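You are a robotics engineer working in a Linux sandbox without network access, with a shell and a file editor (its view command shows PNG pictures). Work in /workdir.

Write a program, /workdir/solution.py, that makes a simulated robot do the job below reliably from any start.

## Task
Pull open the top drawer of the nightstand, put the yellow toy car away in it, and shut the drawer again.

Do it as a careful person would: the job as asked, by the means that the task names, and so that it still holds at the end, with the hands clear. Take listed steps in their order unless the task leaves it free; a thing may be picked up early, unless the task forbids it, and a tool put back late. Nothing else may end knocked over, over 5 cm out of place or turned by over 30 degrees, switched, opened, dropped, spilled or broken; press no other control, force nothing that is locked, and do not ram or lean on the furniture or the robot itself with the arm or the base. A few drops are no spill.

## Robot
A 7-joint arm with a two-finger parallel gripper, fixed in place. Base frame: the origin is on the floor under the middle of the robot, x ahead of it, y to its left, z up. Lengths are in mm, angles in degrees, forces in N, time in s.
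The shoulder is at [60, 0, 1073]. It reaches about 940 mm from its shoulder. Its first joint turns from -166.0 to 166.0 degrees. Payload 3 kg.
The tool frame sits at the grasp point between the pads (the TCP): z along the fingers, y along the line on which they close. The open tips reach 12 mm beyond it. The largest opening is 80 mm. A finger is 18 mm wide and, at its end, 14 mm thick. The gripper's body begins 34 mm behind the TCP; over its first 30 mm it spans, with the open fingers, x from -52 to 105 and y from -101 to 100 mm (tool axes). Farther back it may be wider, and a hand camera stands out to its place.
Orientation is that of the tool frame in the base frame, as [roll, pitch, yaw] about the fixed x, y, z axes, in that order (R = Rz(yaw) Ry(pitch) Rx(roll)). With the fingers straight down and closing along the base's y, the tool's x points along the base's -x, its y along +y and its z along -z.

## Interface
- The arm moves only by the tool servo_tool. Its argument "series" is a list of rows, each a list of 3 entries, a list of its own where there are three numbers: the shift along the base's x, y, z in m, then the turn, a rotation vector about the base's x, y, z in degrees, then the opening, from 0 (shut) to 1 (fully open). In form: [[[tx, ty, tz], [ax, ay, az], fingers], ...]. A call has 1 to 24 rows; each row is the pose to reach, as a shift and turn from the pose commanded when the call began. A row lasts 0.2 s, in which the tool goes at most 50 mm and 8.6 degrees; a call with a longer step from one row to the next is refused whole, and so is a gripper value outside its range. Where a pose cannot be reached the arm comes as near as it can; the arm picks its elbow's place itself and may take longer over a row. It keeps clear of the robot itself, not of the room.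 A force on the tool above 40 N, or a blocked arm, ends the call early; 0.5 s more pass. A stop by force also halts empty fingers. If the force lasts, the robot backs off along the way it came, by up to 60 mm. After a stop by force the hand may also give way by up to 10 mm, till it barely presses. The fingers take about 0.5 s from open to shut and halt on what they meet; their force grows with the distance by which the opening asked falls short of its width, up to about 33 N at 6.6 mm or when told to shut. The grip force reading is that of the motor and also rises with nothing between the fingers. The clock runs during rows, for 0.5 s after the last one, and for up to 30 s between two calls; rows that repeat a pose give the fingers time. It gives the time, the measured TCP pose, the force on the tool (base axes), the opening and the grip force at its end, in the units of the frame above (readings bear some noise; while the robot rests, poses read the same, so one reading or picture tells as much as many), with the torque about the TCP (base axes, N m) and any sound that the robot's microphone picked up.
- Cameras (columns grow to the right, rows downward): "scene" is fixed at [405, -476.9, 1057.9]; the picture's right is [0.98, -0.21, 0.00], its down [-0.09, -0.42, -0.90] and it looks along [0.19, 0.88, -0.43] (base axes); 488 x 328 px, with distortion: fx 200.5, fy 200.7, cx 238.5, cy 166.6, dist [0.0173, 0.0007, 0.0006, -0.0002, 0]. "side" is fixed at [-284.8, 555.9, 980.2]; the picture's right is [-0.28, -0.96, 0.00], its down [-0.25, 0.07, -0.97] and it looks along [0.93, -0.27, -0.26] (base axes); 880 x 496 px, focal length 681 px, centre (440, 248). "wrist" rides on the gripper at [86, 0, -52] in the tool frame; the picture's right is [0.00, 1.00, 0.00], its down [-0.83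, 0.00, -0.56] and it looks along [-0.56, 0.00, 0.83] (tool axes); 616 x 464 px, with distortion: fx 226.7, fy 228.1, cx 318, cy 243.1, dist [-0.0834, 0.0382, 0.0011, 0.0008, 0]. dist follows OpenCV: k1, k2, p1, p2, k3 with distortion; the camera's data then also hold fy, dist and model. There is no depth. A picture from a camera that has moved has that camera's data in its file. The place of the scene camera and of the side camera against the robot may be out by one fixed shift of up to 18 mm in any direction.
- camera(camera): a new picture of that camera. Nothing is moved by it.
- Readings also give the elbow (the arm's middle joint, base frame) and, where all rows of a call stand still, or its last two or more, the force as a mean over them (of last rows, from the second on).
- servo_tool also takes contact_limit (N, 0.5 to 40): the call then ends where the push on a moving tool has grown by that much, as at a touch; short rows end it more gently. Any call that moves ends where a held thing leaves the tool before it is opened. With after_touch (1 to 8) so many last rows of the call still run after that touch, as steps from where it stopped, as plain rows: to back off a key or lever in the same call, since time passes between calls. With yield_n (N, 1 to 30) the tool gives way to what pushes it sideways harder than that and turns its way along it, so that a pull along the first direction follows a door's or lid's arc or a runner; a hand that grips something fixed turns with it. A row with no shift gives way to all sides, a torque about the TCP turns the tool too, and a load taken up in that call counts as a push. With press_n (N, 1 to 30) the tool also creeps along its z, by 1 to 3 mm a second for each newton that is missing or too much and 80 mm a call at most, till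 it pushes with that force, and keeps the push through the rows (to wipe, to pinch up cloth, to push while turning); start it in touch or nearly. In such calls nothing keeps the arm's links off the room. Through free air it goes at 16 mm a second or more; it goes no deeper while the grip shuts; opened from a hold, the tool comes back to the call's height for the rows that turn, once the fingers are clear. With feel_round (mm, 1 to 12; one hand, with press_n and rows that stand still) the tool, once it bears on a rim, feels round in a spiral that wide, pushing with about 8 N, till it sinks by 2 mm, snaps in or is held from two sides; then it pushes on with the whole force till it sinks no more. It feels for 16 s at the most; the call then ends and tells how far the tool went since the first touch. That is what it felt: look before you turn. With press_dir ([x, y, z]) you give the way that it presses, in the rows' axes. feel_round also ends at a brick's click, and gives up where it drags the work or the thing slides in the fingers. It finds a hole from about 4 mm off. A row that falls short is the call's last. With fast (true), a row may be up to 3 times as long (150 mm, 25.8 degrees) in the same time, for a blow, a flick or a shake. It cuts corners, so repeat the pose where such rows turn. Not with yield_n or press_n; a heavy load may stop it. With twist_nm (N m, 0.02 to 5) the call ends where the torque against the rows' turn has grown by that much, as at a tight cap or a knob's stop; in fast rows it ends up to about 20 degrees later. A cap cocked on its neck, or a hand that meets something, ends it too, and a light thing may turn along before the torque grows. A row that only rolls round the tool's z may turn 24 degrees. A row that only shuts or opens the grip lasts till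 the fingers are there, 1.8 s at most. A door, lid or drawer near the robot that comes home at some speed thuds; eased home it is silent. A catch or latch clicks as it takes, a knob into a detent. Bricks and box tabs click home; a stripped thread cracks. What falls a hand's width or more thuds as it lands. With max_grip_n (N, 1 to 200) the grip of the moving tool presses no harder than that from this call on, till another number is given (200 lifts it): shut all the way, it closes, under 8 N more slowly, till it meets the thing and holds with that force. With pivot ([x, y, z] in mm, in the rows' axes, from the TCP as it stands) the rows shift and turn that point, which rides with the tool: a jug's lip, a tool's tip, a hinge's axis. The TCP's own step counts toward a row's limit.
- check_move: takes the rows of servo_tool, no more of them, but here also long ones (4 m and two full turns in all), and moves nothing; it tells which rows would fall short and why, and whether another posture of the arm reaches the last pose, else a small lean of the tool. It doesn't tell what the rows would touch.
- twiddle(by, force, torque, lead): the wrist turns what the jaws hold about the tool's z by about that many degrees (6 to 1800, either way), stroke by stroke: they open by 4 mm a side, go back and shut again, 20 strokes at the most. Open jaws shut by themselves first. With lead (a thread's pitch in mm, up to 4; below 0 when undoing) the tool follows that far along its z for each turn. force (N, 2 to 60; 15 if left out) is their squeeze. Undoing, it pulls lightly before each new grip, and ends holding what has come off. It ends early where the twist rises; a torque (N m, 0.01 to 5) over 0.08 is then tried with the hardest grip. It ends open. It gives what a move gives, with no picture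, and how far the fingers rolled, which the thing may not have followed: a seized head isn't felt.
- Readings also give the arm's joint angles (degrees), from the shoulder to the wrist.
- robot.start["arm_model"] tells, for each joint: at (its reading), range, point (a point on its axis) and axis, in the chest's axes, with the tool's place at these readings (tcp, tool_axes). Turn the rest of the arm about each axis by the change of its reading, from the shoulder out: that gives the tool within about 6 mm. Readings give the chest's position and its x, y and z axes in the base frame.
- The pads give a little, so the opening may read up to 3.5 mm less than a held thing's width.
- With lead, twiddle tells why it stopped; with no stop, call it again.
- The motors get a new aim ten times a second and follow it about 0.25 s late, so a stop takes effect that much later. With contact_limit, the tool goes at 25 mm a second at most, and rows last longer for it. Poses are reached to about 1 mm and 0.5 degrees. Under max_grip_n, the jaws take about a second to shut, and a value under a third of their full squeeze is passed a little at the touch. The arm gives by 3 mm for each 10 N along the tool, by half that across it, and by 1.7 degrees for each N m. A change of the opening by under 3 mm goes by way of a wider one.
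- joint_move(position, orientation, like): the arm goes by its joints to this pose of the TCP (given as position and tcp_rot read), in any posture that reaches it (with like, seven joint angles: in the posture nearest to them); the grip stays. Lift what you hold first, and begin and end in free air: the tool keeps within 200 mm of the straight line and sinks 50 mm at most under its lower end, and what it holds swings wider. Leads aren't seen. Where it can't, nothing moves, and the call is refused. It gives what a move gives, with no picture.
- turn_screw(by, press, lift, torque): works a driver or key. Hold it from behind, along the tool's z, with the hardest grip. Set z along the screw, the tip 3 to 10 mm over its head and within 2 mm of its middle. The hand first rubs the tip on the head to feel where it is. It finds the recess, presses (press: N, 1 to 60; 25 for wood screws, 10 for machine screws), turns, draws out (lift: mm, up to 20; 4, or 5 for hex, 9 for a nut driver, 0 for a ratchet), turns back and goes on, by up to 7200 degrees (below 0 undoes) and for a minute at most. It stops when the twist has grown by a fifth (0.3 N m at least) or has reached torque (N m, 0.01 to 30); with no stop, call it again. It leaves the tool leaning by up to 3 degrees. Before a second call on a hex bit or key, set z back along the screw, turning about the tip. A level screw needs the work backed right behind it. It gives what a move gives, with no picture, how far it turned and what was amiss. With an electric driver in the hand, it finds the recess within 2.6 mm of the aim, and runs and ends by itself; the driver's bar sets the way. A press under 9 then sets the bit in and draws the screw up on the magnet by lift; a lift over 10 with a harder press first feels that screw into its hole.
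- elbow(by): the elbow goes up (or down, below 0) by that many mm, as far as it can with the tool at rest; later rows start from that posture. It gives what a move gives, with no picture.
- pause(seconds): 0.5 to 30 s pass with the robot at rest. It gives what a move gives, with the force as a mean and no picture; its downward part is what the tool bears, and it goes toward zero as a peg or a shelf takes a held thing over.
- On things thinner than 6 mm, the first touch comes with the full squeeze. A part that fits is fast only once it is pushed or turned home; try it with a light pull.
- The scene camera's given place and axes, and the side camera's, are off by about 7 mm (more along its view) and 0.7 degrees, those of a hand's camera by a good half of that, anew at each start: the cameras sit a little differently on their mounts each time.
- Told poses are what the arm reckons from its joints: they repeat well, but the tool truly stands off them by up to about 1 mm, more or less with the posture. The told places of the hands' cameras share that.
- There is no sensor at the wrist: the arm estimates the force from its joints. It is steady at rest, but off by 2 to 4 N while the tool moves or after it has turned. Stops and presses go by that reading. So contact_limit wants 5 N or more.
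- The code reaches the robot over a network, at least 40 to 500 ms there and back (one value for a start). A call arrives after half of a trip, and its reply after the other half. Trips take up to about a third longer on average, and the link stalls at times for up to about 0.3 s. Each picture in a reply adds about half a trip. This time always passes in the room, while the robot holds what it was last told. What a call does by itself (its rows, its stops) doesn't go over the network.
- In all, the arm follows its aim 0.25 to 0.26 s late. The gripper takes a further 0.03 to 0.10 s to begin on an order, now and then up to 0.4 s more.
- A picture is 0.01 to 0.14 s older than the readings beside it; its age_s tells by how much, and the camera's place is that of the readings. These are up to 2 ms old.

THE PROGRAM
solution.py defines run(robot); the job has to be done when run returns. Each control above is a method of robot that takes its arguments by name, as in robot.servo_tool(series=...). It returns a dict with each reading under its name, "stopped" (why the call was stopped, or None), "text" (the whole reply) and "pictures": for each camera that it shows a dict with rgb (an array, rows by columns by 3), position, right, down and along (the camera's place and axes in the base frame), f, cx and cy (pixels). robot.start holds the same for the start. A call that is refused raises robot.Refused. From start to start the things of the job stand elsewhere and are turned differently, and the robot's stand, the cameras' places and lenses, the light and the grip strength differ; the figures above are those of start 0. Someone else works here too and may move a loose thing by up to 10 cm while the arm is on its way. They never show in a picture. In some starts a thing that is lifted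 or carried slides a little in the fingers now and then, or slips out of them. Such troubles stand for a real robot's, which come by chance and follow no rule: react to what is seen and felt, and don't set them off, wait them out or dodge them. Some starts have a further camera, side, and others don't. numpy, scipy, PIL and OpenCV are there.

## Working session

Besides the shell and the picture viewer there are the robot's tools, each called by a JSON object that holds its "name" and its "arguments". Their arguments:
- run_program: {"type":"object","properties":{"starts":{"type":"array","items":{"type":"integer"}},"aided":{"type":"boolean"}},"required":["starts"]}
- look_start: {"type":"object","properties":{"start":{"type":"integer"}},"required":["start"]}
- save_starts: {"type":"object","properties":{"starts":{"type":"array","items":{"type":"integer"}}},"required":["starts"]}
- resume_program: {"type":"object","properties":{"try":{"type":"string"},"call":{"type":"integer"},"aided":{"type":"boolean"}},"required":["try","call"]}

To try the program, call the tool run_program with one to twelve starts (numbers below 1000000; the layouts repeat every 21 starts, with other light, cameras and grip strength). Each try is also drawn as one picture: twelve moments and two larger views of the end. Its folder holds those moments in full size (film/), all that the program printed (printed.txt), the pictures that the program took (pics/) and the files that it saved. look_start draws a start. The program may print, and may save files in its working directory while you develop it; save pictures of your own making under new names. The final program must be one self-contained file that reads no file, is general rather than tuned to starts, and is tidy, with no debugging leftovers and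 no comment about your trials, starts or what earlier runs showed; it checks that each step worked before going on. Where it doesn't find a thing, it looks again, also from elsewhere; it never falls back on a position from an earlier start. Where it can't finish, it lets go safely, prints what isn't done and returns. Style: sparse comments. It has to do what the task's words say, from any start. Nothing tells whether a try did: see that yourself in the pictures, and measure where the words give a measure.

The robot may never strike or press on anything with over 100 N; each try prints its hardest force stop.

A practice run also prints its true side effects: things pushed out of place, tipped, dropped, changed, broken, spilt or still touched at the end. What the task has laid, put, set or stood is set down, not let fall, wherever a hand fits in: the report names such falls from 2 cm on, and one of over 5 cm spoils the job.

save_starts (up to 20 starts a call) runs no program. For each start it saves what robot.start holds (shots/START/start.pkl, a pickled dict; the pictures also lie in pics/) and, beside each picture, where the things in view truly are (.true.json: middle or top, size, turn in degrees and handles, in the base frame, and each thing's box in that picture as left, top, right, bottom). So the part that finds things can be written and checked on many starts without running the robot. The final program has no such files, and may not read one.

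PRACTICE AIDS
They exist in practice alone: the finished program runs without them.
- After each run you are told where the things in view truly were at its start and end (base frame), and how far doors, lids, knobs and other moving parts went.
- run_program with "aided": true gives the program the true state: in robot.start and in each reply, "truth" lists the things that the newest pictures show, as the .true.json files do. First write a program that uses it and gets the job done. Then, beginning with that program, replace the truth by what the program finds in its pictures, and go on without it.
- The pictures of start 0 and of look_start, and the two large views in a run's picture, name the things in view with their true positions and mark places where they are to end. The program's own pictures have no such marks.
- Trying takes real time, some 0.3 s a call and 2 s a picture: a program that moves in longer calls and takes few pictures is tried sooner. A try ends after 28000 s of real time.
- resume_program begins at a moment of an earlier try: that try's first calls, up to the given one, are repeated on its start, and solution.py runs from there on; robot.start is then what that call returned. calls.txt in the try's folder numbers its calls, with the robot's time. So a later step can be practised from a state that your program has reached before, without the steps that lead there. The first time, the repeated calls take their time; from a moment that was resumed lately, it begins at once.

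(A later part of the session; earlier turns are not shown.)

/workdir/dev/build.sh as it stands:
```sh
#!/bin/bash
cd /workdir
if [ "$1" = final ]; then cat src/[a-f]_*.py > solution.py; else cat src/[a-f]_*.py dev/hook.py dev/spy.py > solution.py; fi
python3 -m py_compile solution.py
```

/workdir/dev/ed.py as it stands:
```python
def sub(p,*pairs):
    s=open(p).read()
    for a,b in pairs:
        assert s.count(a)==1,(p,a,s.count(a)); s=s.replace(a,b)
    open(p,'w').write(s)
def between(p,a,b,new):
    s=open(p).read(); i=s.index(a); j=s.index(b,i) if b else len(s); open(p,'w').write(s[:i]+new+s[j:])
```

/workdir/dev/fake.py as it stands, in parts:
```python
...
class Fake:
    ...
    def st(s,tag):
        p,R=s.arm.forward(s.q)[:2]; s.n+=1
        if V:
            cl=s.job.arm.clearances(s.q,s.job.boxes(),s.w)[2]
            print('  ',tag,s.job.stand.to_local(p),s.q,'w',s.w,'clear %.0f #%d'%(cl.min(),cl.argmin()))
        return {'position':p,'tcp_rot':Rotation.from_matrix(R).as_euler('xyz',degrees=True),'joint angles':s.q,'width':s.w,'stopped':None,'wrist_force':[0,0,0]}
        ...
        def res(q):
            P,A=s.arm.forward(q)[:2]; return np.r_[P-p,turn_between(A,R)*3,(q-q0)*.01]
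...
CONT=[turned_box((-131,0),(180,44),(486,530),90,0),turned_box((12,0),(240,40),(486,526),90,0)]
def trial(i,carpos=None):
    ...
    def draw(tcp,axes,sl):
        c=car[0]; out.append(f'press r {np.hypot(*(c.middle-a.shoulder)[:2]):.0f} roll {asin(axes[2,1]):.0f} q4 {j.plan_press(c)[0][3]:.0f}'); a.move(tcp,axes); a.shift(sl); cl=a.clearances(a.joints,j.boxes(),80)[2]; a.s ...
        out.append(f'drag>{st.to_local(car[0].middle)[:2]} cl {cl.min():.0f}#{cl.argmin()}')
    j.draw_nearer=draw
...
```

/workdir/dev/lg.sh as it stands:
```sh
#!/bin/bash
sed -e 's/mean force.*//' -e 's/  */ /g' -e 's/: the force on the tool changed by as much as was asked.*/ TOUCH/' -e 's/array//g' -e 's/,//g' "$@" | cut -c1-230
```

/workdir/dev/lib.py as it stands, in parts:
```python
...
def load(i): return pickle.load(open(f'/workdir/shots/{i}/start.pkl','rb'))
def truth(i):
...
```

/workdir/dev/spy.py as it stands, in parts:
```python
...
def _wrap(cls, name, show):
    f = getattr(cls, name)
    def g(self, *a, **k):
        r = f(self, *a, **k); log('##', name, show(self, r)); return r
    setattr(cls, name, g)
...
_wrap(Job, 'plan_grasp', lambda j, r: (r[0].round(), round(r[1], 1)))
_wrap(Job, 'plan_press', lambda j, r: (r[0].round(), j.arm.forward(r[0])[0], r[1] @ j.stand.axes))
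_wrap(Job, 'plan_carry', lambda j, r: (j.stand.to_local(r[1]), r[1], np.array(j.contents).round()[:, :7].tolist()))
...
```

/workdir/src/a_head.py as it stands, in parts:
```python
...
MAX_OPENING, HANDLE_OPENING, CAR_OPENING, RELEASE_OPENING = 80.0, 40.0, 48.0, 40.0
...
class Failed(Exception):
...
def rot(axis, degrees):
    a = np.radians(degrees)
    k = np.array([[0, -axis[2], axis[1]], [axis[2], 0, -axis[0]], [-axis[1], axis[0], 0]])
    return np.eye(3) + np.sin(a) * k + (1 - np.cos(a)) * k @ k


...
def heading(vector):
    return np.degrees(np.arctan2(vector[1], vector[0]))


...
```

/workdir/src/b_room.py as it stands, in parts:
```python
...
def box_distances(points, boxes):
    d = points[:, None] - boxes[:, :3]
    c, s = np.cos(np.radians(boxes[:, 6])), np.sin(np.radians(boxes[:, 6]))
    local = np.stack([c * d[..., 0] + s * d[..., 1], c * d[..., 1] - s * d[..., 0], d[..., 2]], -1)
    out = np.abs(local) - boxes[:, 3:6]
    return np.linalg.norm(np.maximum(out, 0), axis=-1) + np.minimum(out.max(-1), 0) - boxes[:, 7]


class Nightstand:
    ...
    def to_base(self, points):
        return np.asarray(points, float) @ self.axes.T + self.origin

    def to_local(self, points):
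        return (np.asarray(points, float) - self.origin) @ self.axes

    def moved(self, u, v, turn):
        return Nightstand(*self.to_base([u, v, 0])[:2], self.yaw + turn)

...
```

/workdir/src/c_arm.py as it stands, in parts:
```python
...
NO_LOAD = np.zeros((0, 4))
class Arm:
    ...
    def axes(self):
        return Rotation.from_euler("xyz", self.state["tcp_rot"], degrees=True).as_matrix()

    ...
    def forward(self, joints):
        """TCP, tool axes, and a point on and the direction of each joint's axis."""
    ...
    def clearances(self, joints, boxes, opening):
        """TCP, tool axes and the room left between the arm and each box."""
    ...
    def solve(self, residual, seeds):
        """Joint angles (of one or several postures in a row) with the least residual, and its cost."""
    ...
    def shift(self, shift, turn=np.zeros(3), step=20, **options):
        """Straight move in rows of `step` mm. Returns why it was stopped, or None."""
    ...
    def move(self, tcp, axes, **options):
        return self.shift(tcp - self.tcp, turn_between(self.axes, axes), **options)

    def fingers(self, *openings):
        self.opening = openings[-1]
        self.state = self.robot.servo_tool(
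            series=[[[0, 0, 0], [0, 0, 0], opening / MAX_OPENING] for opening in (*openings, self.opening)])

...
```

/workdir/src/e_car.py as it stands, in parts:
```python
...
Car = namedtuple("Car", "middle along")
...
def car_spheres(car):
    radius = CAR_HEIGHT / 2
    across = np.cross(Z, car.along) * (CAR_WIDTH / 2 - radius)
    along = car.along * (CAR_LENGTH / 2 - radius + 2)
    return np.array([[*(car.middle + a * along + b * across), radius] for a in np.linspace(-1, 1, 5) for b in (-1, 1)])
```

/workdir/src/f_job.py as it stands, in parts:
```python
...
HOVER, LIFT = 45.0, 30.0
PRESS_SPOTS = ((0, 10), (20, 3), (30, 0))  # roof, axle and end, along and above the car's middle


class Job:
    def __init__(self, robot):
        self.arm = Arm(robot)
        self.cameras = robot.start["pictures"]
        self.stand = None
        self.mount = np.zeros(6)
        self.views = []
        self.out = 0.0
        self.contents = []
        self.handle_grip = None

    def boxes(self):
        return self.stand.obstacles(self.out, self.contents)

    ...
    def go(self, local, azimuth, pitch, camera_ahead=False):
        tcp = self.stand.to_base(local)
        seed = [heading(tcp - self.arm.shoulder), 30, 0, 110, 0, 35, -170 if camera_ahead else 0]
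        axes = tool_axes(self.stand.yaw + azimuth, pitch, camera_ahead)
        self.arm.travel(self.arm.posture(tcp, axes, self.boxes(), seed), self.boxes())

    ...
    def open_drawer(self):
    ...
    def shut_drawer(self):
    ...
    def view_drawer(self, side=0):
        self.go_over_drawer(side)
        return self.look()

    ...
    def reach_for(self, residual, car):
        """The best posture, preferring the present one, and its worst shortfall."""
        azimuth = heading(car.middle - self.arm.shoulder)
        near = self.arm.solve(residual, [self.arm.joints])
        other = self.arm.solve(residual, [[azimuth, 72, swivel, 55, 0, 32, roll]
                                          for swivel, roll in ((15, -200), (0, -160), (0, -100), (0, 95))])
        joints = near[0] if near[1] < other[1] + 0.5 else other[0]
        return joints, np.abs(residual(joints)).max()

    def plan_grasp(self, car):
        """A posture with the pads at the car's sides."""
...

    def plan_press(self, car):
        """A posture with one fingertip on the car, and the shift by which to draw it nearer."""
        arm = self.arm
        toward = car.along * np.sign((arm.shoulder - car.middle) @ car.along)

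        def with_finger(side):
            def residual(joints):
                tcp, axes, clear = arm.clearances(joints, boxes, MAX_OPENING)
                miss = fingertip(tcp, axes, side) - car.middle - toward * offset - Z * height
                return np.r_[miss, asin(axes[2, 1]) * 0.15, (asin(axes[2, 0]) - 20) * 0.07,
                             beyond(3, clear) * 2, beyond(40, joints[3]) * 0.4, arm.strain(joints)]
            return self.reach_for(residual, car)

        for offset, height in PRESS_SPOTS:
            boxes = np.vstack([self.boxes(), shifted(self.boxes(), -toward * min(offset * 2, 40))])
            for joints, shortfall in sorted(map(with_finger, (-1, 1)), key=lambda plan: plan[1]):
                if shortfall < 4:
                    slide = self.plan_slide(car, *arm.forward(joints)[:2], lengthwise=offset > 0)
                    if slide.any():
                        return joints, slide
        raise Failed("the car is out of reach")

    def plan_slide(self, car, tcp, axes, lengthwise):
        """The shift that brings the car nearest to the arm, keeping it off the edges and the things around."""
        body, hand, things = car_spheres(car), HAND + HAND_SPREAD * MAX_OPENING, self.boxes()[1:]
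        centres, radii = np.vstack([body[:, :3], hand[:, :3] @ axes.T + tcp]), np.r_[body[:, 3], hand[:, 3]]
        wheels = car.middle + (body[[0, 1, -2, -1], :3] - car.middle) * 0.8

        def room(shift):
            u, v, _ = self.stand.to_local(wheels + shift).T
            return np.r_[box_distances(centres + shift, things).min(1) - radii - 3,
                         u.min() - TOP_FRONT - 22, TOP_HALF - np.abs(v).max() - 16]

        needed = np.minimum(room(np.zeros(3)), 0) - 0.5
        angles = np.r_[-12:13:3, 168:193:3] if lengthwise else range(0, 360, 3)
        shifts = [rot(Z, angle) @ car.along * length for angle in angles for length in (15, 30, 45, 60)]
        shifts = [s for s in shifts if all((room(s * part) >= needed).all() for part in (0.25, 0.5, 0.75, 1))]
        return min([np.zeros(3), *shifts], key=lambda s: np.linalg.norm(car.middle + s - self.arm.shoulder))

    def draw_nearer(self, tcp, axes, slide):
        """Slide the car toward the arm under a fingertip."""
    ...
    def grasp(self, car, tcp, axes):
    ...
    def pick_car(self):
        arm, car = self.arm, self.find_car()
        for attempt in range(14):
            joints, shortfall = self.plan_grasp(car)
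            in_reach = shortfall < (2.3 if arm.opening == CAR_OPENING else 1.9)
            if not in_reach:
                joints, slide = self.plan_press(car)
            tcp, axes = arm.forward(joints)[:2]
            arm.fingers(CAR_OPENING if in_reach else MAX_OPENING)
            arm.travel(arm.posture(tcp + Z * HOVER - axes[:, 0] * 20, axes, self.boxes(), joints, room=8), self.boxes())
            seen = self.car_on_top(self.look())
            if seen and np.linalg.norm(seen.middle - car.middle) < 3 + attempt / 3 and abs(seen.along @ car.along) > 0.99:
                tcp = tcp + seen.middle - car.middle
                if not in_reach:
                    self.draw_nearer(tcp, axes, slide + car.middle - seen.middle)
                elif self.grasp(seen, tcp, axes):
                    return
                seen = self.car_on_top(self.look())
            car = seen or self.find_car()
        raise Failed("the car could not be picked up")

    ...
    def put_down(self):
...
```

```bash
cd /workdir && for s in 143; do echo == $s; dev/lg.sh runs/021_start$s/log.txt | sed -n '27,108p' | cut -c1-140; done
```

```text
== 143
joint 64.3 [740.1 -129.8 865.7] [ -13 35 0 116 -12 -5 -169] F [-6.7 -0.1 4.0] w 40.3 0.1 
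shot 6 wrist 
## car_on_top (([ 210.8 -242.9 701. ]) 59)
## plan_grasp (([ -12. 87. -3. 41. 17. 19. -126.]) 12.6)
## plan_press (([ -12. 84. -2. 40. -26. 34. -125.]) ([ 885.8 -204.1 724. ]) 0)
servo 70.9 [740.1 -132.1 866.1] [ -13 35 0 116 -12 -5 -169] F [-7.4 0.0 4.2] w 80.0 0.1 
joint 73.1 [827.1 -197.6 805.6] [ -14 56 -1 80 -22 22 -139] F [-7.6 1.6 4.4] w 80.0 0.0 
joint 74.8 [874.1 -191.5 760.0] [ -12 72 -1 57 -30 30 -120] F [-7.8 1.8 3.6] w 80.0 0.2 
shot 7 wrist 
## car_on_top (([ 211.2 -241.  701. ]) 61)
## plan_slide [-59. 10.9 0. ]
servo 77.8 [885.7 -202.2 736.7] [ -12 81 0 43 -29 34 -124] F [0.4 -1.3 0.8] w 80.0 0.0 
servo 82.2 [888.1 -202.1 724.1] [ -12 85 0 38 -28 34 -125] F [-1.3 -0.7 -0.3] w 80.0 0.0 stopped in row 18 TOUCH
servo 83.2 [887.9 -202.1 724.2] [ -12 85 0 39 -28 34 -125] F [-1.9 0.3 4.1] w 80.0 0.0 
servo 88.0 [828.9 -191.6 724.1] [ -10 67 -6 73 -35 18 -112] F [-1.1 -0.1 3.8] w 80.0 0.1 
servo 89.9 [828.5 -191.7 730.8] [ -10 66 -6 74 -35 19 -113] F [-0.8 0.4 -1.0] w 80.0 0.1 
servo 91.1 [816.6 -178.4 757.0] [ -8 60 -7 81 -36 18 -111] F [-3.2 -0.3 0.2] w 80.0 0.0 
shot 8 wrist 
## car_on_top (([ 152.3 -230.1 701. ]) 62)
## plan_grasp (([-18. 83. 8. 40. 19. 49. 92.]) 1.6)
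servo 94.2 [816.8 -178.4 758.0] [ -8 60 -7 81 -36 18 -111] F [-3.1 1.0 0.1] w 48.0 0.1 
joint 97.5 [830.6 -199.4 756.8] [-12 64 -3 69 -4 32 -25] F [0.6 0.2 -1.1] w 48.0 0.1 
joint 100.5 [848.8 -174.8 767.0] [-16 69 1 56 26 46 62] F [4.5 1.2 -2.6] w 48.0 0.1 
joint 102.2 [849.2 -175.3 744.8] [-16 74 1 51 28 48 88] F [5.3 -0.3 -5.5] w 48.0 0.0 
shot 9 wrist 
## car_on_top (([ 149.5 -232.3 701. ]) 61)
## plan_grasp (([-16. 85. 2. 36. 24. 52. 92.]) 1.3)
servo 105.0 [849.0 -175.7 744.9] [-17 74 1 51 28 48 88] F [4.3 -0.2 -6.2] w 48.0 0.0 
joint 106.2 [847.4 -178.7 745.3] [-16 74 0 50 27 50 89] F [5.3 -0.3 -4.6] w 48.0 0.0 
shot 10 wrist 
## car_on_top (([ 149.4 -232.4 701. ]) 60)
servo 108.7 [855.8 -161.8 730.5] [-15 79 0 44 27 51 90] F [-0.3 -0.5 1.2] w 48.0 0.0 
servo 111.1 [856.7 -162.5 707.7] [-15 84 0 37 26 52 91] F [0.2 1.1 -0.4] w 48.0 0.0 
servo 113.3 [856.7 -162.6 707.6] [-15 84 0 37 26 52 91] F [0.2 0.9 -0.2] w 27.0 26.9 
## plan_carry (([-62.4 35.9 508.8]) ([644.9 106.2 508.8]) [[-131.0 1.0 508.0 87.0 23.0 22.0 90.0] [10.0 -0.0 501.0 111.0 15.0 15.0 90.0]])
servo 116.3 [856.8 -162.6 722.5] [-15 80 0 42 26 51 91] F [-0.3 0.4 -1.9] w 27.0 26.4 
joint 117.5 [856.5 -162.6 737.1] [-15 77 0 46 26 50 90] F [-0.5 0.9 -2.1] w 26.7 25.9 
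joint 119.2 [814.0 -170.5 737.2] [-16 65 1 68 30 41 85] F [0.8 0.9 -0.6] w 26.7 26.2 
joint 121.4 [767.6 -163.0 737.8] [-16 57 0 84 36 35 77] F [1.1 0.5 -1.1] w 0.0 21.3 stopped: the held thing left the tool; the commanded pos
shot 11 wrist 
## car_on_top (([ 77.8 -244.1 701. ]) 63)
joint 125.1 [757.5 -177.1 773.5] [-15 49 1 95 22 22 -7] F [-3.5 0.0 0.9] w 0.0 20.8 
joint 128.1 [751.2 -166.9 818.2] [-15 42 2 106 4 9 -88] F [-5.3 1.4 2.0] w 0.0 21.3 
joint 131.1 [739.9 -132.0 865.8] [ -12 35 -1 116 -11 -5 -170] F [-6.9 1.2 3.7] w 0.0 20.9 
shot 12 wrist 
## car_on_top (([ 75.5 -245.1 701. ]) 56)
## plan_grasp (([-11. 72. -0. 57. -15. 58. -58.]) 0.0)
servo 133.8 [739.9 -132.0 865.8] [ -12 35 -1 116 -10 -5 -170] F [-6.9 1.0 3.2] w 48.0 0.2 
joint 136.4 [795.8 -147.0 794.4] [ -12 51 1 87 -14 29 -113] F [-5.0 2.3 4.3] w 48.0 0.1 
joint 138.7 [794.6 -157.8 746.6] [ -9 68 0 57 -14 61 -58] F [-4.2 2.4 2.8] w 48.0 0.1 
shot 13 wrist 
## car_on_top None
joint 142.1 [769.1 -143.8 822.5] [ -11 44 0 97 -9 24 -124] F [-5.3 2.5 3.3] w 48.0 0.0 
joint 144.2 [739.9 -131.7 866.3] [ -13 34 0 116 -10 -4 -171] F [-4.9 1.0 3.7] w 48.0 0.0 
shot 14 wrist 
## car_on_top (([ 166.4 -217.  701. ]) 97)
## plan_grasp (([ -7. 84. -3. 39. -9. 45. -103.]) 3.5)
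## plan_press (([ -11. 70. -0. 62. -24. 35. -118.]) ([ 838.3 -175.8 724.5]) 0)
servo 148.7 [739.9 -131.8 866.2] [ -13 35 0 116 -10 -4 -171] F [-5.6 1.3 3.7] w 80.0 0.0 
joint 150.7 [792.2 -174.5 807.3] [ -13 50 -1 89 -17 24 -139] F [-5.7 1.0 4.3] w 80.0 0.1 
joint 152.3 [827.5 -160.2 762.4] [ -11 62 0 72 -26 34 -116] F [-5.3 3.2 3.5] w 80.0 0.0 
shot 15 wrist 
## car_on_top (([ 166.9 -215.2 701. ]) 98)
## plan_slide [-40.6 -19.4 0. ]
servo 155.3 [838.8 -174.0 738.8] [ -12 68 1 64 -25 36 -118] F [-0.6 -1.6 0.8] w 80.0 0.0 
servo 160.0 [839.5 -174.6 724.6] [ -12 70 1 62 -25 35 -117] F [0.1 -0.5 0.8] w 80.0 0.0 stopped in row 19 TOUCH
servo 161.0 [839.2 -173.8 724.6] [ -12 70 1 62 -25 36 -118] F [1.6 0.5 3.1] w 80.0 0.1 
servo 165.0 [799.5 -193.8 724.4] [ -14 63 0 76 -27 28 -116] F [2.0 -0.3 4.1] w 80.0 0.1 
servo 166.9 [798.2 -194.1 730.8] [ -14 62 0 77 -27 28 -116] F [0.1 -0.9 -0.1] w 80.0 0.0 
servo 168.1 [787.5 -178.6 760.5] [ -12 56 -1 84 -28 28 -114] F [0.2 0.5 -1.0] w 80.0 0.0 
shot 16 wrist 
## car_on_top (([ 126.4 -234.1 701. ]) 98)
## plan_grasp (([ -10. 76. -1. 51. -14. 48. -100.]) 0.8)
servo 171.3 [787.8 -178.8 760.8] [ -12 56 -1 84 -28 28 -114] F [0.5 0.4 -0.5] w 48.0 0.1 
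joint 173.1 [831.7 -142.7 747.7] [ -9 68 1 59 -16 48 -98] F [0.8 0.2 -0.3] w 48.0 0.0 
shot 17 wrist 
## car_on_top (([ 126.5 -235.1 701. ]) 98)
servo 175.7 [833.8 -164.1 732.1] [ -11 72 1 55 -16 48 -100] F [0.4 -0.6 -1.3] w 48.0 0.0 
servo 178.3 [834.7 -162.1 707.1] [-11 76 1 51 -16 48 -99] F [-0.3 0.7 0.9] w 48.0 0.0 
servo 180.6 [834.9 -162.2 706.2] [-11 76 1 50 -16 48 -99] F [-0.1 -0.5 1.6] w 26.7 26.2 
## plan_carry (([-64.1 -20.5 503.2]) ([643.3 49.7 503.2]) [[-131.0 1.0 508.0 87.0 23.0 22.0 90.0] [10.0 -0.0 501.0 111.0 15.0 15.0 90.0]])
servo 183.2 [834.5 -162.4 721.6] [-11 74 1 53 -16 48 -99] F [-2.3 0.8 0.6] w 26.7 26.9 
```

```bash
cd /workdir && for f in $(grep -l "left the tool" runs/*/log.txt); do echo $f; dev/lg.sh $f | grep -B7 "left the tool" | grep -v '^##' | sed -E 's/\] \[[^]]*\] F/] F/' | cut -c1-100; done
```

```text
runs/009_start45/log.txt
servo 74.8 [792.7 455.5 707.1] F [1.3 2.7 3.9] w 34.3 0.2 
servo 76.2 [792.7 455.5 707.1] F [1.3 2.7 4.0] w 26.9 26.4 
servo 79.3 [792.8 456.0 722.6] F [-0.8 1.9 1.3] w 26.9 26.5 
joint 80.5 [792.3 455.5 736.7] F [-0.6 3.2 2.6] w 26.9 26.0 
joint 81.9 [747.3 481.0 737.0] F [2.1 -0.6 1.2] w 26.9 25.6 
joint 83.2 [701.3 502.1 737.2] F [0.7 1.2 2.3] w 26.9 26.4 
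joint 84.2 [700.8 502.2 737.0] F [0.6 -0.1 2.6] w 0.0 18.8 stopped: the held thing left the tool; th
runs/019_start104/log.txt
servo 80.7 [731.3 487.5 730.7] F [0.0 -0.9 -0.7] w 48.4 0.0 
servo 82.9 [730.8 486.5 707.3] F [-1.7 1.2 0.8] w 48.4 0.0 
servo 84.8 [730.8 486.5 707.4] F [-1.5 0.8 0.6] w 26.7 32.7 
servo 87.7 [731.2 487.3 722.0] F [0.2 0.4 0.5] w 26.7 32.6 
joint 88.7 [730.5 486.3 737.5] F [-1.2 1.1 -0.3] w 26.7 32.5 
joint 89.8 [696.0 514.0 737.4] F [-1.8 0.2 -0.7] w 16.9 0.1 
joint 90.9 [682.4 524.2 738.4] F [-3.5 3.4 1.5] w 0.0 25.7 stopped: the held thing left the tool; th
runs/019_start122/log.txt
servo 102.8 [856.2 -163.4 732.2] F [-0.8 0.9 -0.3] w 48.0 0.1 
servo 105.2 [856.2 -162.5 708.4] F [0.5 -1.0 -0.2] w 48.0 0.0 
servo 112.3 [856.2 -162.6 708.5] F [0.8 -0.9 0.2] w 26.9 30.4 
servo 115.2 [855.5 -162.5 722.7] F [0.7 -1.1 -1.3] w 26.9 30.2 
joint 116.1 [855.9 -162.2 737.7] F [1.3 -2.0 0.6] w 26.9 31.0 
joint 117.7 [812.5 -171.1 738.9] F [-0.4 -2.7 -0.3] w 27.9 0.1 
joint 118.9 [798.8 -168.7 739.2] F [1.0 -2.7 -0.5] w 0.0 21.4 stopped: the held thing left the tool;
--
servo 149.6 [815.3 -173.3 706.8] F [0.3 0.0 0.7] w 47.7 0.0 
servo 151.6 [815.4 -173.1 707.0] F [0.1 -0.1 0.8] w 26.7 30.0 
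servo 154.5 [814.6 -173.3 722.0] F [-0.6 -0.7 -1.2] w 26.7 30.7 
joint 155.4 [815.6 -173.1 736.7] F [-0.6 -0.1 -1.0] w 26.7 30.1 
joint 156.8 [767.3 -173.4 736.7] F [0.7 0.9 1.3] w 26.7 29.6 
joint 157.8 [760.5 -130.4 737.5] F [-0.4 0.6 -0.9] w 16.9 0.0 
joint 158.9 [755.8 -109.5 736.6] F [-2.0 0.4 2.0] w 0.0 24.5 stopped: the held thing left the tool; 
runs/021_start143/log.txt
servo 108.7 [855.8 -161.8 730.5] F [-0.3 -0.5 1.2] w 48.0 0.0 
servo 111.1 [856.7 -162.5 707.7] F [0.2 1.1 -0.4] w 48.0 0.0 
servo 113.3 [856.7 -162.6 707.6] F [0.2 0.9 -0.2] w 27.0 26.9 
servo 116.3 [856.8 -162.6 722.5] F [-0.3 0.4 -1.9] w 27.0 26.4 
joint 117.5 [856.5 -162.6 737.1] F [-0.5 0.9 -2.1] w 26.7 25.9 
joint 119.2 [814.0 -170.5 737.2] F [0.8 0.9 -0.6] w 26.7 26.2 
joint 121.4 [767.6 -163.0 737.8] F [1.1 0.5 -1.1] w 0.0 21.3 stopped: the held thing left the tool; 
```

```bash
cd /workdir && cat dev/res.sh; grep -n "" runs/021_start141/calls.txt | sed -n '28,44p' | cut -c1-150
```

```text
#!/bin/bash
# res.sh runfolder out 'python body'
cd /workdir
cat src/[a-f]_*.py dev/hook.py dev/spy.py > solution.py
python3 - "$@" >> solution.py <<'P'
import sys,pickle
o,y,m=pickle.load(open(f'runs/{sys.argv[1]}/fit.pkl','rb'))
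print(f'''
def run(robot):
    np.set_printoptions(legacy='1.25')
    j=Job(Spy(robot)); a=j.arm; j.stand=Nightstand({o[0]},{o[1]},{y}); j.mount=np.array({m.tolist()}); j.out={sys.argv[2]}; a.opening=round(a.width)
    {sys.argv[3]}
''')
P
python3 -m py_compile solution.py
28:28 62.3 s joint_move
29:29 62.5 s camera
30:30 64.4 s servo_tool
31:31 66.9 s servo_tool
32:32 69.5 s servo_tool
33:33 71.9 s servo_tool
34:34 72.9 s joint_move
35:35 74.1 s joint_move
36:36 75.3 s joint_move
37:37 76.4 s joint_move
38:38 77.7 s joint_move
39:39 79.0 s joint_move
40:40 80.3 s joint_move
41:41 81.9 s joint_move
42:42 83.4 s joint_move
43:43 84.8 s joint_move
44:44 89.4 s servo_tool
```

```bash
cd /workdir && dev/res.sh 021_start141 243.5 'a.shift(Z*5); a.fingers(48); j.put_car_away(); j.shut_drawer()'
```

```text
(no output)
```

{"name": "resume_program", "arguments": {"try": "021_start141", "call": 34}}

```text
start 141: the program crashed; ended at 125 s after 34 calls; force stops 0; side effects: none; picture: runs/022_start141/film.png
truly, at the start (base frame, mm): top nightstand drawer middle [967.0, -29.0, 523.0], slid to -0.0 (shut 0.0, open 250.0); toy car middle [852.0, -272.0, 703.0], turned 164.0 degrees
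truly, at the end (base frame, mm): top nightstand drawer middle [724.0, -29.0, 523.0], slid to 243.2 (shut 0.0, open 250.0); toy car middle [743.0, 29.0, 498.0], turned -139.0 degrees; top nightstand drawer top [758.0, -29.0, 486.0], turned -90.0 degrees; toy car middle [906.0, -122.0, 747.0], turned 118.0 degrees; torch middle [678.0, -29.0, 508.0], turned -90.0 degrees; front wheel middle [938.0, -73.0, 821.0], turned to -0.0 degrees (shut 0.0, open 360.0); front wheel middle [727.0, 16.0, 492.0], turned to 47.5 degrees (shut 0.0, open 360.0); toy car middle [951.0, -57.0, 826.0], turned -128.0 degrees; rear wheel middle [964.0, -40.0, 821.0], turned to -0.0 degrees (shut 0.0, open 360.0); rear wheel middle [759.0, 43.0, 492.0], turned to -84.3 degrees (shut 0.0, open 360.0); wristwatch middle [818.0, -19.0, 491.0], turned -90.0 degrees; watch strap middle [818.0, -55.0, 487.0], turned to -0.0 degrees (shut 0.0, open 80.0); watch strap middle [818.0, 14.0, 487.0], turned to -0.0 degrees (shut 0.0, open 80.0); watch strap middle [818.0, -81.0, 487.0], turned to 0.0 degrees (shut 0.0, open 80.0); watch strap middle [818.0, 34.0, 487.0], turned to 0.0 degrees (shut 0.0, open 80.0); watch strap middle [818.0, -107.0, 487.0], turned to 0.0 degrees (shut 0.0, open 80.0)
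truly, parts that move: top nightstand drawer slides from 0 (shut) to 250 (open) mm: -0 at the start, -0 to 243.3 on the way, 243.2 at the end; front wheel turns from 0 (shut) to 360 (open) degrees: -0 at the start, -0 to -0 on the way, -0 at the end; front wheel turns from 0 (shut) to 360 (open) degrees: 0 at the start, 0 to 0 on the way, 0 at the end; rear wheel turns from 0 (shut) to 360 (open) degrees: -0 at the start, -0 to -0 on the way, -0 at the end; rear wheel turns from 0 (shut) to 360 (open) degrees: 0 at the start, 0 to 0 on the way, 0 at the end; front wheel turns from 0 (shut) to 360 (open) degrees: 0 at the start, 0 to 0 on the way, 0 at the end; middle nightstand drawer slides from 0 (shut) to 250 (open) mm: 0 at the start, 0 to 0 on the way, 0 at the end; bottom nightstand drawer slides from 0 (shut) to 250 (open) mm: -0 at the start, -0 to -0 on the way, -0 at the end
Traceback (most recent call last):
  File "solution.py", line 1001, in run
    a.shift(Z*5); a.fingers(48); j.put_car_away(); j.shut_drawer()
                                                   ~~~~~~~~~~~~~^^
  File "solution.py", line 705, in shut_drawer
    self.grip_handle()
    ~~~~~~~~~~~~~~~~^^
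  File "solution.py", line 660, in grip_handle
    tcp, axes = self.face_handle(self.out, 35)
                ~~~~~~~~~~~~~~~~^^^^^^^^^^^^^^
  File "solution.py", line 651, in face_handle
    arm, (shut, pulled) = self.arm, self.handle_grip
         ^^^^^^^^^^^^^^
TypeError: cannot unpack non-iterable NoneType object
```

```bash
cd /workdir && dev/build.sh && cat > dev/rnd.py <<'EOF'
import sys; sys.path.insert(0,'dev')
from fake import *
rng=np.random.default_rng(int(sys.argv[1]))
n=0
while n<int(sys.argv[2]):
    i=rng.integers(21); h,yaw,c=lib.truth(i); r=Fake(i); j=r.job=Job(r); a=j.arm
    j.stand=st=Nightstand(h[0],h[1],np.degrees(yaw)).moved(*rng.choice([-50,0,0,50],2),0)
    loc=[rng.uniform(42,230),rng.uniform(-262,-222),701]; ang=rng.uniform(0,180)
    car=[Car(st.to_base(loc),rot(Z,st.yaw+ang)@X)]; R=np.hypot(*(car[0].middle-a.shoulder)[:2]); RH=np.hypot(*(st.origin-a.shoulder)[:2])
    b=car_spheres(car[0])
    if R>880 or RH>810 or -st.to_local(a.shoulder)[0]<560 or (box_distances(b[:,:3],j.boxes()[2:3])[:,0]-b[:,3]).min()<5 or st.to_local(b[:,:3])[:,1].min()<-274: continue
    n+=1; j.look=lambda:None; j.refine=lambda:1; j.car_on_top=lambda p:car[0]; out=[]
    def draw(tcp,axes,sl):
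        c=car[0]; a.move(tcp,axes); a.shift(sl); a.shift(Z*HOVER-axes[:,0]*20); car[0]=Car(c.middle+sl,c.along); out.append(f'{st.to_local(car[0].middle)[:2]}')
    j.draw_nearer=draw
    r.q=np.array([heading(st.origin-a.shoulder),-18,0,140,0,48,0.]); a.state=r.st('x'); t=time.time()
    try:
        j.go((-180,70,770),-15,80); j.go((-180,-70,770),15,80); j.open_drawer(); out.append('open'); j.view_drawer(); j.contents=CONT; r.hold=26
        j.pick_car(); out.append('got'); j.put_down(); j.view_drawer(); r.hold=10; out.append('put'); j.shut_drawer(); out.append('ok')
    except Failed as e: out.append('FAILED '+str(e))
    print(i,'shoulder',st.to_local(a.shoulder)[:2],'r %.0f'%R,np.array([*loc[:2],ang]),' '.join(out),'%.0fs'%(time.time()-t),flush=True)
EOF
(OMP_NUM_THREADS=1 python3 dev/rnd.py 0 40 > /tmp/r0.txt 2>&1 &); OMP_NUM_THREADS=1 python3 dev/rnd.py 1 40 > /tmp/r1.txt 2>&1; sleep 20; cat /tmp/r0.txt /tmp/r1.txt | wc -l;  cat /tmp/r0.txt /tmp/r1.txt | grep -v ' ok '
```

```text
79
10 shoulder [-696.  -21.] r 868 [ 143. -244.  168.] open [  85. -228.] [  61. -190.] [  61. -175.] FAILED the car is out of reach 28s
12 shoulder [-613.  286.] r 860 [  76. -227.  146.] open [  59. -185.] [  66. -172.] [  59. -159.] FAILED the car is out of reach 28s
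3 shoulder [-764.  -14.] r 867 [  75. -235.   65.] open [  51. -180.] [  51. -165.] FAILED the car is out of reach 27s
3 shoulder [-764.  -64.] r 844 [  62. -237.   68.] open [  51. -193.] [  49. -163.] [  50. -148.] FAILED the car is out of reach 22s
14 shoulder [-714.   21.] r 830 [  80. -222.  136.] open [  58. -183.] FAILED the car is out of reach 18s
14 shoulder [-714.  121.] r 877 [  83. -245.   83.] open [  45. -198.] [  46. -138.] FAILED the car is out of reach 16s
```

```bash
cd /workdir && cat > dev/g1.py <<'EOF'
import sys; sys.path.insert(0,'dev')
from fake import *
np.set_printoptions(precision=1)
def setup(sh,yaw=0):
    r=Fake(0); j=r.job=Job(r); a=j.arm; o=a.shoulder-rot(Z,yaw)@[*sh,0]; j.stand=Nightstand(o[0],o[1],yaw); j.out=244; j.contents=CONT; j.look=lambda:None; r.hold=26
    r.q=np.array([heading(j.stand.origin-a.shoulder),-18,0,140,0,48,0.]); a.state=r.st('x'); j.view_drawer()
    return r,j,a,j.stand
CASES=[((-696,-21),168,[(143,-244),(85,-228),(61,-190),(61,-175)]),((-613,286),146,[(76,-227),(59,-185),(66,-172),(59,-159)]),((-764,-14),65,[(75,-235),(51,-180),(51,-165)]),((-764,-64),68,[(62,-237),(51,-193),(49,-163),(50,-148)]),((-714,21),136,[(80,-222),(58,-183)]),((-714,121),83,[(83,-245),(45,-198),(46,-138)])]
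if __name__=='__main__':
  for sh,ang,ps in CASES:
    r,j,a,st=setup(sh)
    keep=[]; old=j.reach_for
    def rf(res,car):
        q,s=old(res,car); keep[:]=[res(q)]; return q,s
    j.reach_for=rf
    for p in ps:
        car=Car(st.to_base([*p,701]),rot(Z,ang)@X); q,s=j.plan_grasp(car); tcp,axes,cl=a.clearances(q,j.boxes(),48)
        print(sh,ang,p,'r %.0f'%np.hypot(*(car.middle-a.shoulder)[:2]),'s %.1f'%s,keep[0][:6],'cl %.1f#%d'%(cl.min(),cl.argmin()),q.round(),np.abs(keep[0]).argmax())
EOF
OMP_NUM_THREADS=1 python3 dev/g1.py
```

```text
(-696, -21) 168 (143, -244) r 868 s 5.2 [-3.7 -1.3  3.1  5.2  0.4  0.7] cl -0.1#2 [-11.  83.  -2.  47.  83.  13.  94.] 3
(-696, -21) 168 (85, -228) r 808 s 1.3 [-0.9 -0.2  1.3  0.6  0.1  0. ] cl -0.0#4 [ -19.   71.    6.   70.   -2.   11. -188.] 2
(-696, -21) 168 (61, -190) r 776 s 1.0 [-0.7 -0.2  1.   0.4  0.1  0. ] cl -0.0#4 [ -12.   66.    0.   80.    7.   10. -189.] 2
(-696, -21) 168 (61, -175) r 773 s 1.5 [-1.1 -0.2  1.5  0.8  0.2  0. ] cl -0.0#4 [ -16.   66.    5.   84.   -9.   -1. -179.] 2
(-613, 286) 146 (76, -227) r 859 s 3.5 [-3.5 -0.6  2.8  1.4  0.5  0. ] cl -0.1#2 [-33.  85.  -3.  45.  64.  12. 112.] 0
(-613, 286) 146 (59, -185) r 821 s 4.6 [-4.6 -1.3  2.2  1.9  1.   0.5] cl -0.1#4 [-39.  73.   9.  66.  50.   8. 113.] 0
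(-613, 286) 146 (66, -172) r 819 s 7.1 [-7.1 -1.5  2.1  2.5  1.3  0.6] cl -0.1#4 [-39.  72.   9.  66.  49.  14. 108.] 0
(-613, 286) 146 (59, -159) r 806 s 6.2 [-6.2 -1.3  2.1  2.1  0.4  0.3] cl -0.1#4 [-36.  70.   7.  70.  58.  11. 104.] 0
(-764, -14) 65 (75, -235) r 868 s 9.7 [-9.7  3.8  3.  -1.2  2.8  3.6] cl -0.2#0 [-29.  96.  38.  31.  14.  28.  90.] 0
(-764, -14) 65 (51, -180) r 832 s 5.8 [-1.5 -5.8 -1.6 -3.3  2.8  3.6] cl -0.2#0 [-13.  81.  -0.  44.   3.  40. -85.] 1
(-764, -14) 65 (51, -165) r 829 s 3.0 [-3.   2.1  1.6 -0.4  0.7  1.5] cl -0.1#0 [-18.  87.   9.  35.  27.  48.  88.] 0
(-764, -64) 68 (62, -237) r 844 s 6.0 [-6.   2.9  2.2 -0.4  1.3  2.6] cl -0.1#0 [-23.  90.  19.  33.  25.  42.  87.] 0
(-764, -64) 68 (51, -193) r 825 s 2.7 [-2.7  2.   1.3 -0.4  0.6  1.4] cl -0.1#0 [-18.  87.  14.  35.  18.  48.  90.] 0
(-764, -64) 68 (49, -163) r 819 s 4.6 [ 0.6 -4.6 -2.2 -1.2  1.3  2.7] cl -0.4#0 [ -9.  78.   2.  50.   9.  39. -82.] 1
(-764, -64) 68 (50, -148) r 818 s 2.4 [ 0.7 -2.4 -2.4 -1.2  0.9  0.8] cl -0.0#0 [-10.  85.   5.  35.   7.  51. -80.] 1
(-714, 21) 136 (80, -222) r 830 s 2.5 [ 1.  -2.5  0.5  0.8  1.3  2. ] cl -0.0#0 [ -20.   78.    6.   52.  -19.   31. -137.] 1
(-714, 21) 136 (58, -183) r 798 s 5.2 [-0.2 -5.2 -0.8  1.5  0.8  4.9] cl -0.2#4 [ -17.   72.    2.   59.   12.   39. -161.] 1
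(-714, 121) 83 (83, -245) r 877 s 9.3 [-9.3 -5.   2.5  3.3  5.3  5.5] cl -0.2#0 [-16.  91. -19.  35. -27.  21. -97.] 0
(-714, 121) 83 (45, -198) r 823 s 2.1 [-1.8 -2.1  1.   0.4  0.4  0.9] cl -0.0#2 [-16.  86.  -9.  36. -19.  48. -91.] 1
(-714, 121) 83 (46, -138) r 803 s 3.4 [ 1.9 -3.4 -1.3 -1.6  0.6  0.8] cl 0.0#0 [-20.  78.   1.  48.   1.  46. -98.] 1
```

```bash
cd /workdir && cat > dev/g2.py <<'EOF'
import sys; sys.path.insert(0,'dev')
from g1 import *
rng=np.random.default_rng(int(sys.argv[1])); SH=[]
for i in range(21):
    h,yaw,c=lib.truth(i); SH.append(Nightstand(h[0],h[1],np.degrees(yaw)).to_local([60,0,0])[:2])
if sys.argv[1]=='0': print(np.round(SH).tolist())
out=[]; t0=time.time()
while time.time()-t0<480:
    sh=SH[rng.integers(21)]; loc=[rng.uniform(45,200),rng.uniform(-255,-190),701]; ang=rng.uniform(0,180)
    if np.hypot(*(loc[:2]-sh))>860: continue
    r,j,a,st=setup(sh); car=Car(st.to_base(loc),rot(Z,ang)@X); b=car_spheres(car)
    if (box_distances(b[:,:3],j.boxes()[2:3])[:,0]-b[:,3]).min()<3: continue
    keep=[]; j.reach_for=lambda res,car: keep.append(res); j.plan_grasp(car); res=keep[0]
    az=heading(car.middle-a.shoulder); rel=(ang-az+90)%180-90
    seeds=[[az,72,s,55,0,32,ro] for s,ro in ((15,-200),(0,-160),(0,-100),(0,95))]
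    for ro in (-180-rel,-rel,180-rel):
        for sw,q5 in ((0,0),(15,-30),(-15,30),(15,20),(-15,-20)):
            seeds.append([az-sw*.5,76,sw,55,q5,25,ro])
    row=[]
    for s in seeds:
        t=time.time(); q,c=a.solve(res,[s]); row.append((c,np.abs(res(q)).max(),time.time()-t))
    out.append((sh,loc,ang,rel,np.array(row)))
pickle.dump(out,open(f'/tmp/g2_{sys.argv[1]}.pkl','wb'))
EOF
(OMP_NUM_THREADS=1 python3 dev/g2.py 1 &); OMP_NUM_THREADS=1 python3 dev/g2.py 0; sleep 10; cat > /tmp/t.py <<'EOF'
import pickle,numpy as np,itertools
o=pickle.load(open('/tmp/g2_0.pkl','rb'))+pickle.load(open('/tmp/g2_1.pkl','rb'))
A=np.array([x[4] for x in o]); print(A.shape,A[:,:,2].mean())
def ev(ix):
    B=A[:,list(ix)]; s=B[np.arange(len(B)),B[:,:,0].argmin(1),1]; return (s<1.9).mean(),(B[:,:,1].min(1)<1.9).mean(),(s<3).mean(),(s<5).mean()
print('now',ev(range(4)),'all',ev(range(19)))
for k in (2,3,4,5):
    print(sorted([(ev(c)[0].round(3),c) for c in itertools.combinations(range(19),k)])[-4:])
print(ev((4,9,14)))
EOF
python3 /tmp/t.py
```

```text
[[-713.0, -13.0], [-646.0, -71.0], [-696.0, -21.0], [-764.0, -64.0], [-646.0, -71.0], [-664.0, 71.0], [-663.0, 187.0], [-646.0, 29.0], [-696.0, -21.0], [-513.0, 337.0], [-646.0, -21.0], [-696.0, -21.0], [-564.0, 286.0], [-646.0, -71.0], [-713.0, 71.0], [-746.0, 29.0], [-564.0, 286.0], [-646.0, -71.0], [-646.0, -71.0], [-713.0, -13.0], [-763.0, -114.0]]
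(263, 19, 3) 0.18323378880691452
now (np.float64(0.5893536121673004), np.float64(0.5893536121673004), np.float64(0.7452471482889734), np.float64(0.8517110266159695)) all (np.float64(0.623574144486692), np.float64(0.6273764258555133), np.float64(0.7946768060836502), np.float64(0.9011406844106464))
[(np.float64(0.582), (4, 15)), (np.float64(0.586), (3, 7)), (np.float64(0.589), (3, 4)), (np.float64(0.589), (3, 6))]
[(np.float64(0.601), (3, 6, 7)), (np.float64(0.601), (3, 6, 15)), (np.float64(0.605), (0, 3, 6)), (np.float64(0.605), (0, 3, 7))]
[(np.float64(0.612), (0, 6, 11, 15)), (np.float64(0.612), (0, 6, 13, 15)), (np.float64(0.612), (0, 7, 13, 15)), (np.float64(0.612), (3, 5, 6, 15))]
[(np.float64(0.62), (0, 6, 7, 13, 15)), (np.float64(0.62), (0, 6, 13, 15, 17)), (np.float64(0.62), (0, 7, 13, 15, 17)), (np.float64(0.624), (0, 5, 6, 15, 17))]
(np.float64(0.5855513307984791), np.float64(0.5855513307984791), np.float64(0.7072243346007605), np.float64(0.8403041825095057))
```

```bash
cd /workdir && cat > /tmp/e.py <<'EOF'
import sys; sys.path.insert(0,'dev')
from ed import *
sub('src/f_job.py',
('''        other = self.arm.solve(residual, [[azimuth, 72, swivel, 55, 0, 32, roll]
                                          for swivel, roll in ((15, -200), (0, -160), (0, -100), (0, 95))])
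''','''        other = self.arm.solve(residual, [[azimuth - swivel / 2, 74, swivel, 55, twist, 28, roll]
                                          for swivel, twist, roll in REACH_SEEDS])
'''),
('''PRESS_SPOTS =''','''REACH_SEEDS = ((15, 0, -200), (-15, 30, -175), (0, 0, -140), (-15, -20, -90), (0, 0, 95))  # joints 3, 5 and 7
PRESS_SPOTS ='''),
('''                    if slide.any():
                        return joints, slide
        raise Failed("the car is out of reach")
''','''                    if slide is not None:
                        return Press(joints, slide)
        return None
'''),
('''        """The shift that brings the car nearest to the arm, keeping it off the edges and the things around."""''',
 '''        """The shift toward the arm that best suits a grasp and keeps off the edges and the things around."""'''),
('''        needed = np.minimum(room''','''        def gain(shift):
            return np.linalg.norm(car.middle - self.arm.shoulder) - np.linalg.norm(car.middle + shift - self.arm.shoulder)

        needed = np.minimum(room'''),
('''        shifts = [s for s in shifts if all((room(s * part) >= needed).all() for part in (0.25, 0.5, 0.75, 1))]
        return min([np.zeros(3), *shifts], key=lambda s: np.linalg.norm(car.middle + s - self.arm.shoulder))
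''','''        choice = []
        for shift in sorted(shifts, key=gain, reverse=True):
            unlike = all(np.linalg.norm(shift - other) > 22 for other in choice)
            if unlike and gain(shift) > 0 and all((room(shift * k / 4) >= needed).all() for k in range(1, 5)):
                choice.append(shift)
        return min(choice[:5], default=None,
                   key=lambda shift: self.plan_grasp(Car(car.middle + shift, car.along))[1] - 0.04 * gain(shift))
'''),
('''            in_reach = shortfall < (2.3 if arm.opening == CAR_OPENING else 1.9)
            if not in_reach:
                joints, slide = self.plan_press(car)
            tcp, axes = arm.forward(joints)[:2]
            arm.fingers(CAR_OPENING if in_reach else MAX_OPENING)
''','''            press = self.plan_press(car) if shortfall > min(1.9 + 0.4 * attempt, 3.5) else None
            if press:
                joints = press.joints
            elif shortfall > 5:
                raise Failed("the car is out of reach")
            tcp, axes = arm.forward(joints)[:2]
            arm.fingers(MAX_OPENING if press else CAR_OPENING)
'''),
('''                if not in_reach:
                    self.draw_nearer(tcp, axes, slide + car.middle - seen.middle)''','''                if press:
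                    self.draw_nearer(tcp, axes, press.slide + car.middle - seen.middle)'''),
('''

class Job:''','''Press = namedtuple("Press", "joints slide")


class Job:'''))
sub('dev/spy.py',("_wrap(Job, 'plan_press', lambda j, r: (r[0]","_wrap(Job, 'plan_press', lambda j, r: r and (r[0]"))
sub('dev/fake.py',(" q4 {j.plan_press(c)[0][3]:.0f}",""))
sub('dev/rnd.py',("out.append('got')","out.append('got %.1f'%j.plan_grasp(car[0])[1] if not setattr(j,'ld',a.load) and not setattr(a,'load',NO_LOAD) else ''); a.load=j.ld"))
EOF
python3 /tmp/e.py && dev/build.sh && head -12 src/f_job.py && (OMP_NUM_THREADS=1 python3 dev/rnd.py 0 40 > /tmp/r0.txt 2>&1 & OMP_NUM_THREADS=1 python3 dev/rnd.py 1 40 > /tmp/r1.txt 2>&1; wait); cat /tmp/r0.txt /tmp/r1.txt | wc -l;  cat /tmp/r0.txt /tmp/r1.txt | grep -vE 'got [01]\.. put ok '
```

```text
# ---------------------------------------------------------------- the job

PULL, PUSH_PAST = 245.0, 4.0
HOVER, LIFT = 45.0, 30.0
REACH_SEEDS = ((15, 0, -200), (-15, 30, -175), (0, 0, -140), (-15, -20, -90), (0, 0, 95))  # joints 3, 5 and 7
PRESS_SPOTS = ((0, 10), (20, 3), (30, 0))  # roof, axle and end, along and above the car's middle
Press = namedtuple("Press", "joints slide")


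class Job:
    def __init__(self, robot):
        self.arm = Arm(robot)
Still running in the background as job /tmp/bash_jobs.1000/1f394774616d (pid 5818).
```

```bash
cd /workdir && tail -n +13 /tmp/bash_jobs.1000/1f394774616d/stdout
```

```text
80
12 shoulder [-613.  286.] r 860 [  76. -227.  146.] open [  64. -218.] [  58. -188.] [  59. -158.] FAILED the car is out of reach 43s
3 shoulder [-764.  -14.] r 867 [  75. -235.   65.] open [  51. -180.] [  51. -165.] got 5.0 put ok 44s
11 shoulder [-646.  -21.] r 879 [ 208. -230.  100.] open [ 148. -225.] got 2.2 put ok 16s
14 shoulder [-714.  121.] r 877 [  83. -245.   83.] open [  45. -198.] got 2.2 put ok 19s
```

```bash
cd /workdir && cat > /tmp/e.py <<'EOF'
import sys; sys.path.insert(0,'dev')
from ed import *
sub('src/f_job.py',
('''    def plan_press(self, car):
        """A posture with one fingertip on the car, and the shift by which to draw it nearer."""''',
'''    def plan_press(self, car, to_beat):
        """A posture with one fingertip on the car, and a shift to where it is easier to grasp."""'''),
('''                    slide = self.plan_slide(car, *arm.forward(joints)[:2], lengthwise=offset > 0)
                    if slide is not None:
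''','''                    slide, difficulty = self.plan_slide(car, *arm.forward(joints)[:2], lengthwise=offset > 0)
                    if difficulty < to_beat:
'''),
('''        """The shift toward the arm that best suits a grasp and keeps off the edges and the things around."""''',
 '''        """The best shift that keeps off the edges and the things around, and how hard a grasp then is."""'''),
('if unlike and gain(shift) > 0 and all(','if unlike and gain(shift) > -5 and all('),
('''        return min(choice[:5], default=None,
                   key=lambda shift: self.plan_grasp(Car(car.middle + shift, car.along))[1] - 0.04 * gain(shift))
''','''        rated = [(s, self.plan_grasp(Car(car.middle + s, car.along))[1] - 0.04 * gain(s)) for s in choice[:5]]
        return min(rated, key=lambda plan: plan[1], default=(None, np.inf))
'''),
('self.plan_press(car) if','self.plan_press(car, shortfall) if'))
EOF
python3 /tmp/e.py && dev/build.sh && (OMP_NUM_THREADS=1 python3 dev/rnd.py 0 60 > /tmp/r0.txt 2>&1 & OMP_NUM_THREADS=1 python3 dev/rnd.py 1 60 > /tmp/r1.txt 2>&1; wait); cat /tmp/r0.txt /tmp/r1.txt | wc -l;  cat /tmp/r0.txt /tmp/r1.txt | grep -vE 'got [01]\.. put ok '; (OMP_NUM_THREADS=1 python3 dev/far2.py 0 > /tmp/f0.txt 2>&1 & OMP_NUM_THREADS=1 python3 dev/far2.py 1 > /tmp/f1.txt 2>&1; wait); cat /tmp/f0.txt /tmp/f1.txt | wc -l; sort -n /tmp/f0.txt /tmp/f1.txt | grep -v ' ok '
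```

```text
Still running in the background as job /tmp/bash_jobs.1000/2d21f55cf90c (pid 5874).
```

```bash
cd /workdir && cat /tmp/bash_jobs.1000/2d21f55cf90c/stdout
```

```text
120
3 shoulder [-764.  -14.] r 867 [  75. -235.   65.] open [  51. -180.] [  51. -165.] got 5.0 put ok 47s
11 shoulder [-646.  -21.] r 879 [ 208. -230.  100.] open [ 148. -225.] got 2.2 put ok 18s
3 shoulder [-764.  -64.] r 844 [  62. -237.   68.] open [  49. -228.] [  50. -198.] [  52. -184.] got 2.6 put ok 33s
14 shoulder [-714.  121.] r 877 [  83. -245.   83.] open [  45. -198.] got 2.2 put ok 20s
57
0 94 r 937 [ 200. -220.] FAILED the car is out of reach 16s
9 58 r 913 [ 212. -218.] FAILED the car is out of reach 14s
9 76 r 924 [ 229. -214.] FAILED the car is out of reach 11s
9 94 r 936 [ 247. -210.] FAILED the car is out of reach 10s
11 94 r 946 [ 226. -234.] FAILED the car is out of reach 13s
12 76 r 887 [ 188. -185.] FAILED the car is out of reach 10s
14 58 r 920 [ 159. -222.] FAILED the car is out of reach 13s
14 76 r 936 [ 176. -219.] FAILED the car is out of reach 11s
14 94 r 952 [ 194. -217.] FAILED the car is out of reach 11s
17 94 r 907 [ 257. -163.] FAILED the car is out of reach 12s
18 94 r 936 [ 278. -223.] FAILED the car is out of reach 10s
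19 94 r 941 [ 195. -259.] FAILED the car is out of reach 12s
```

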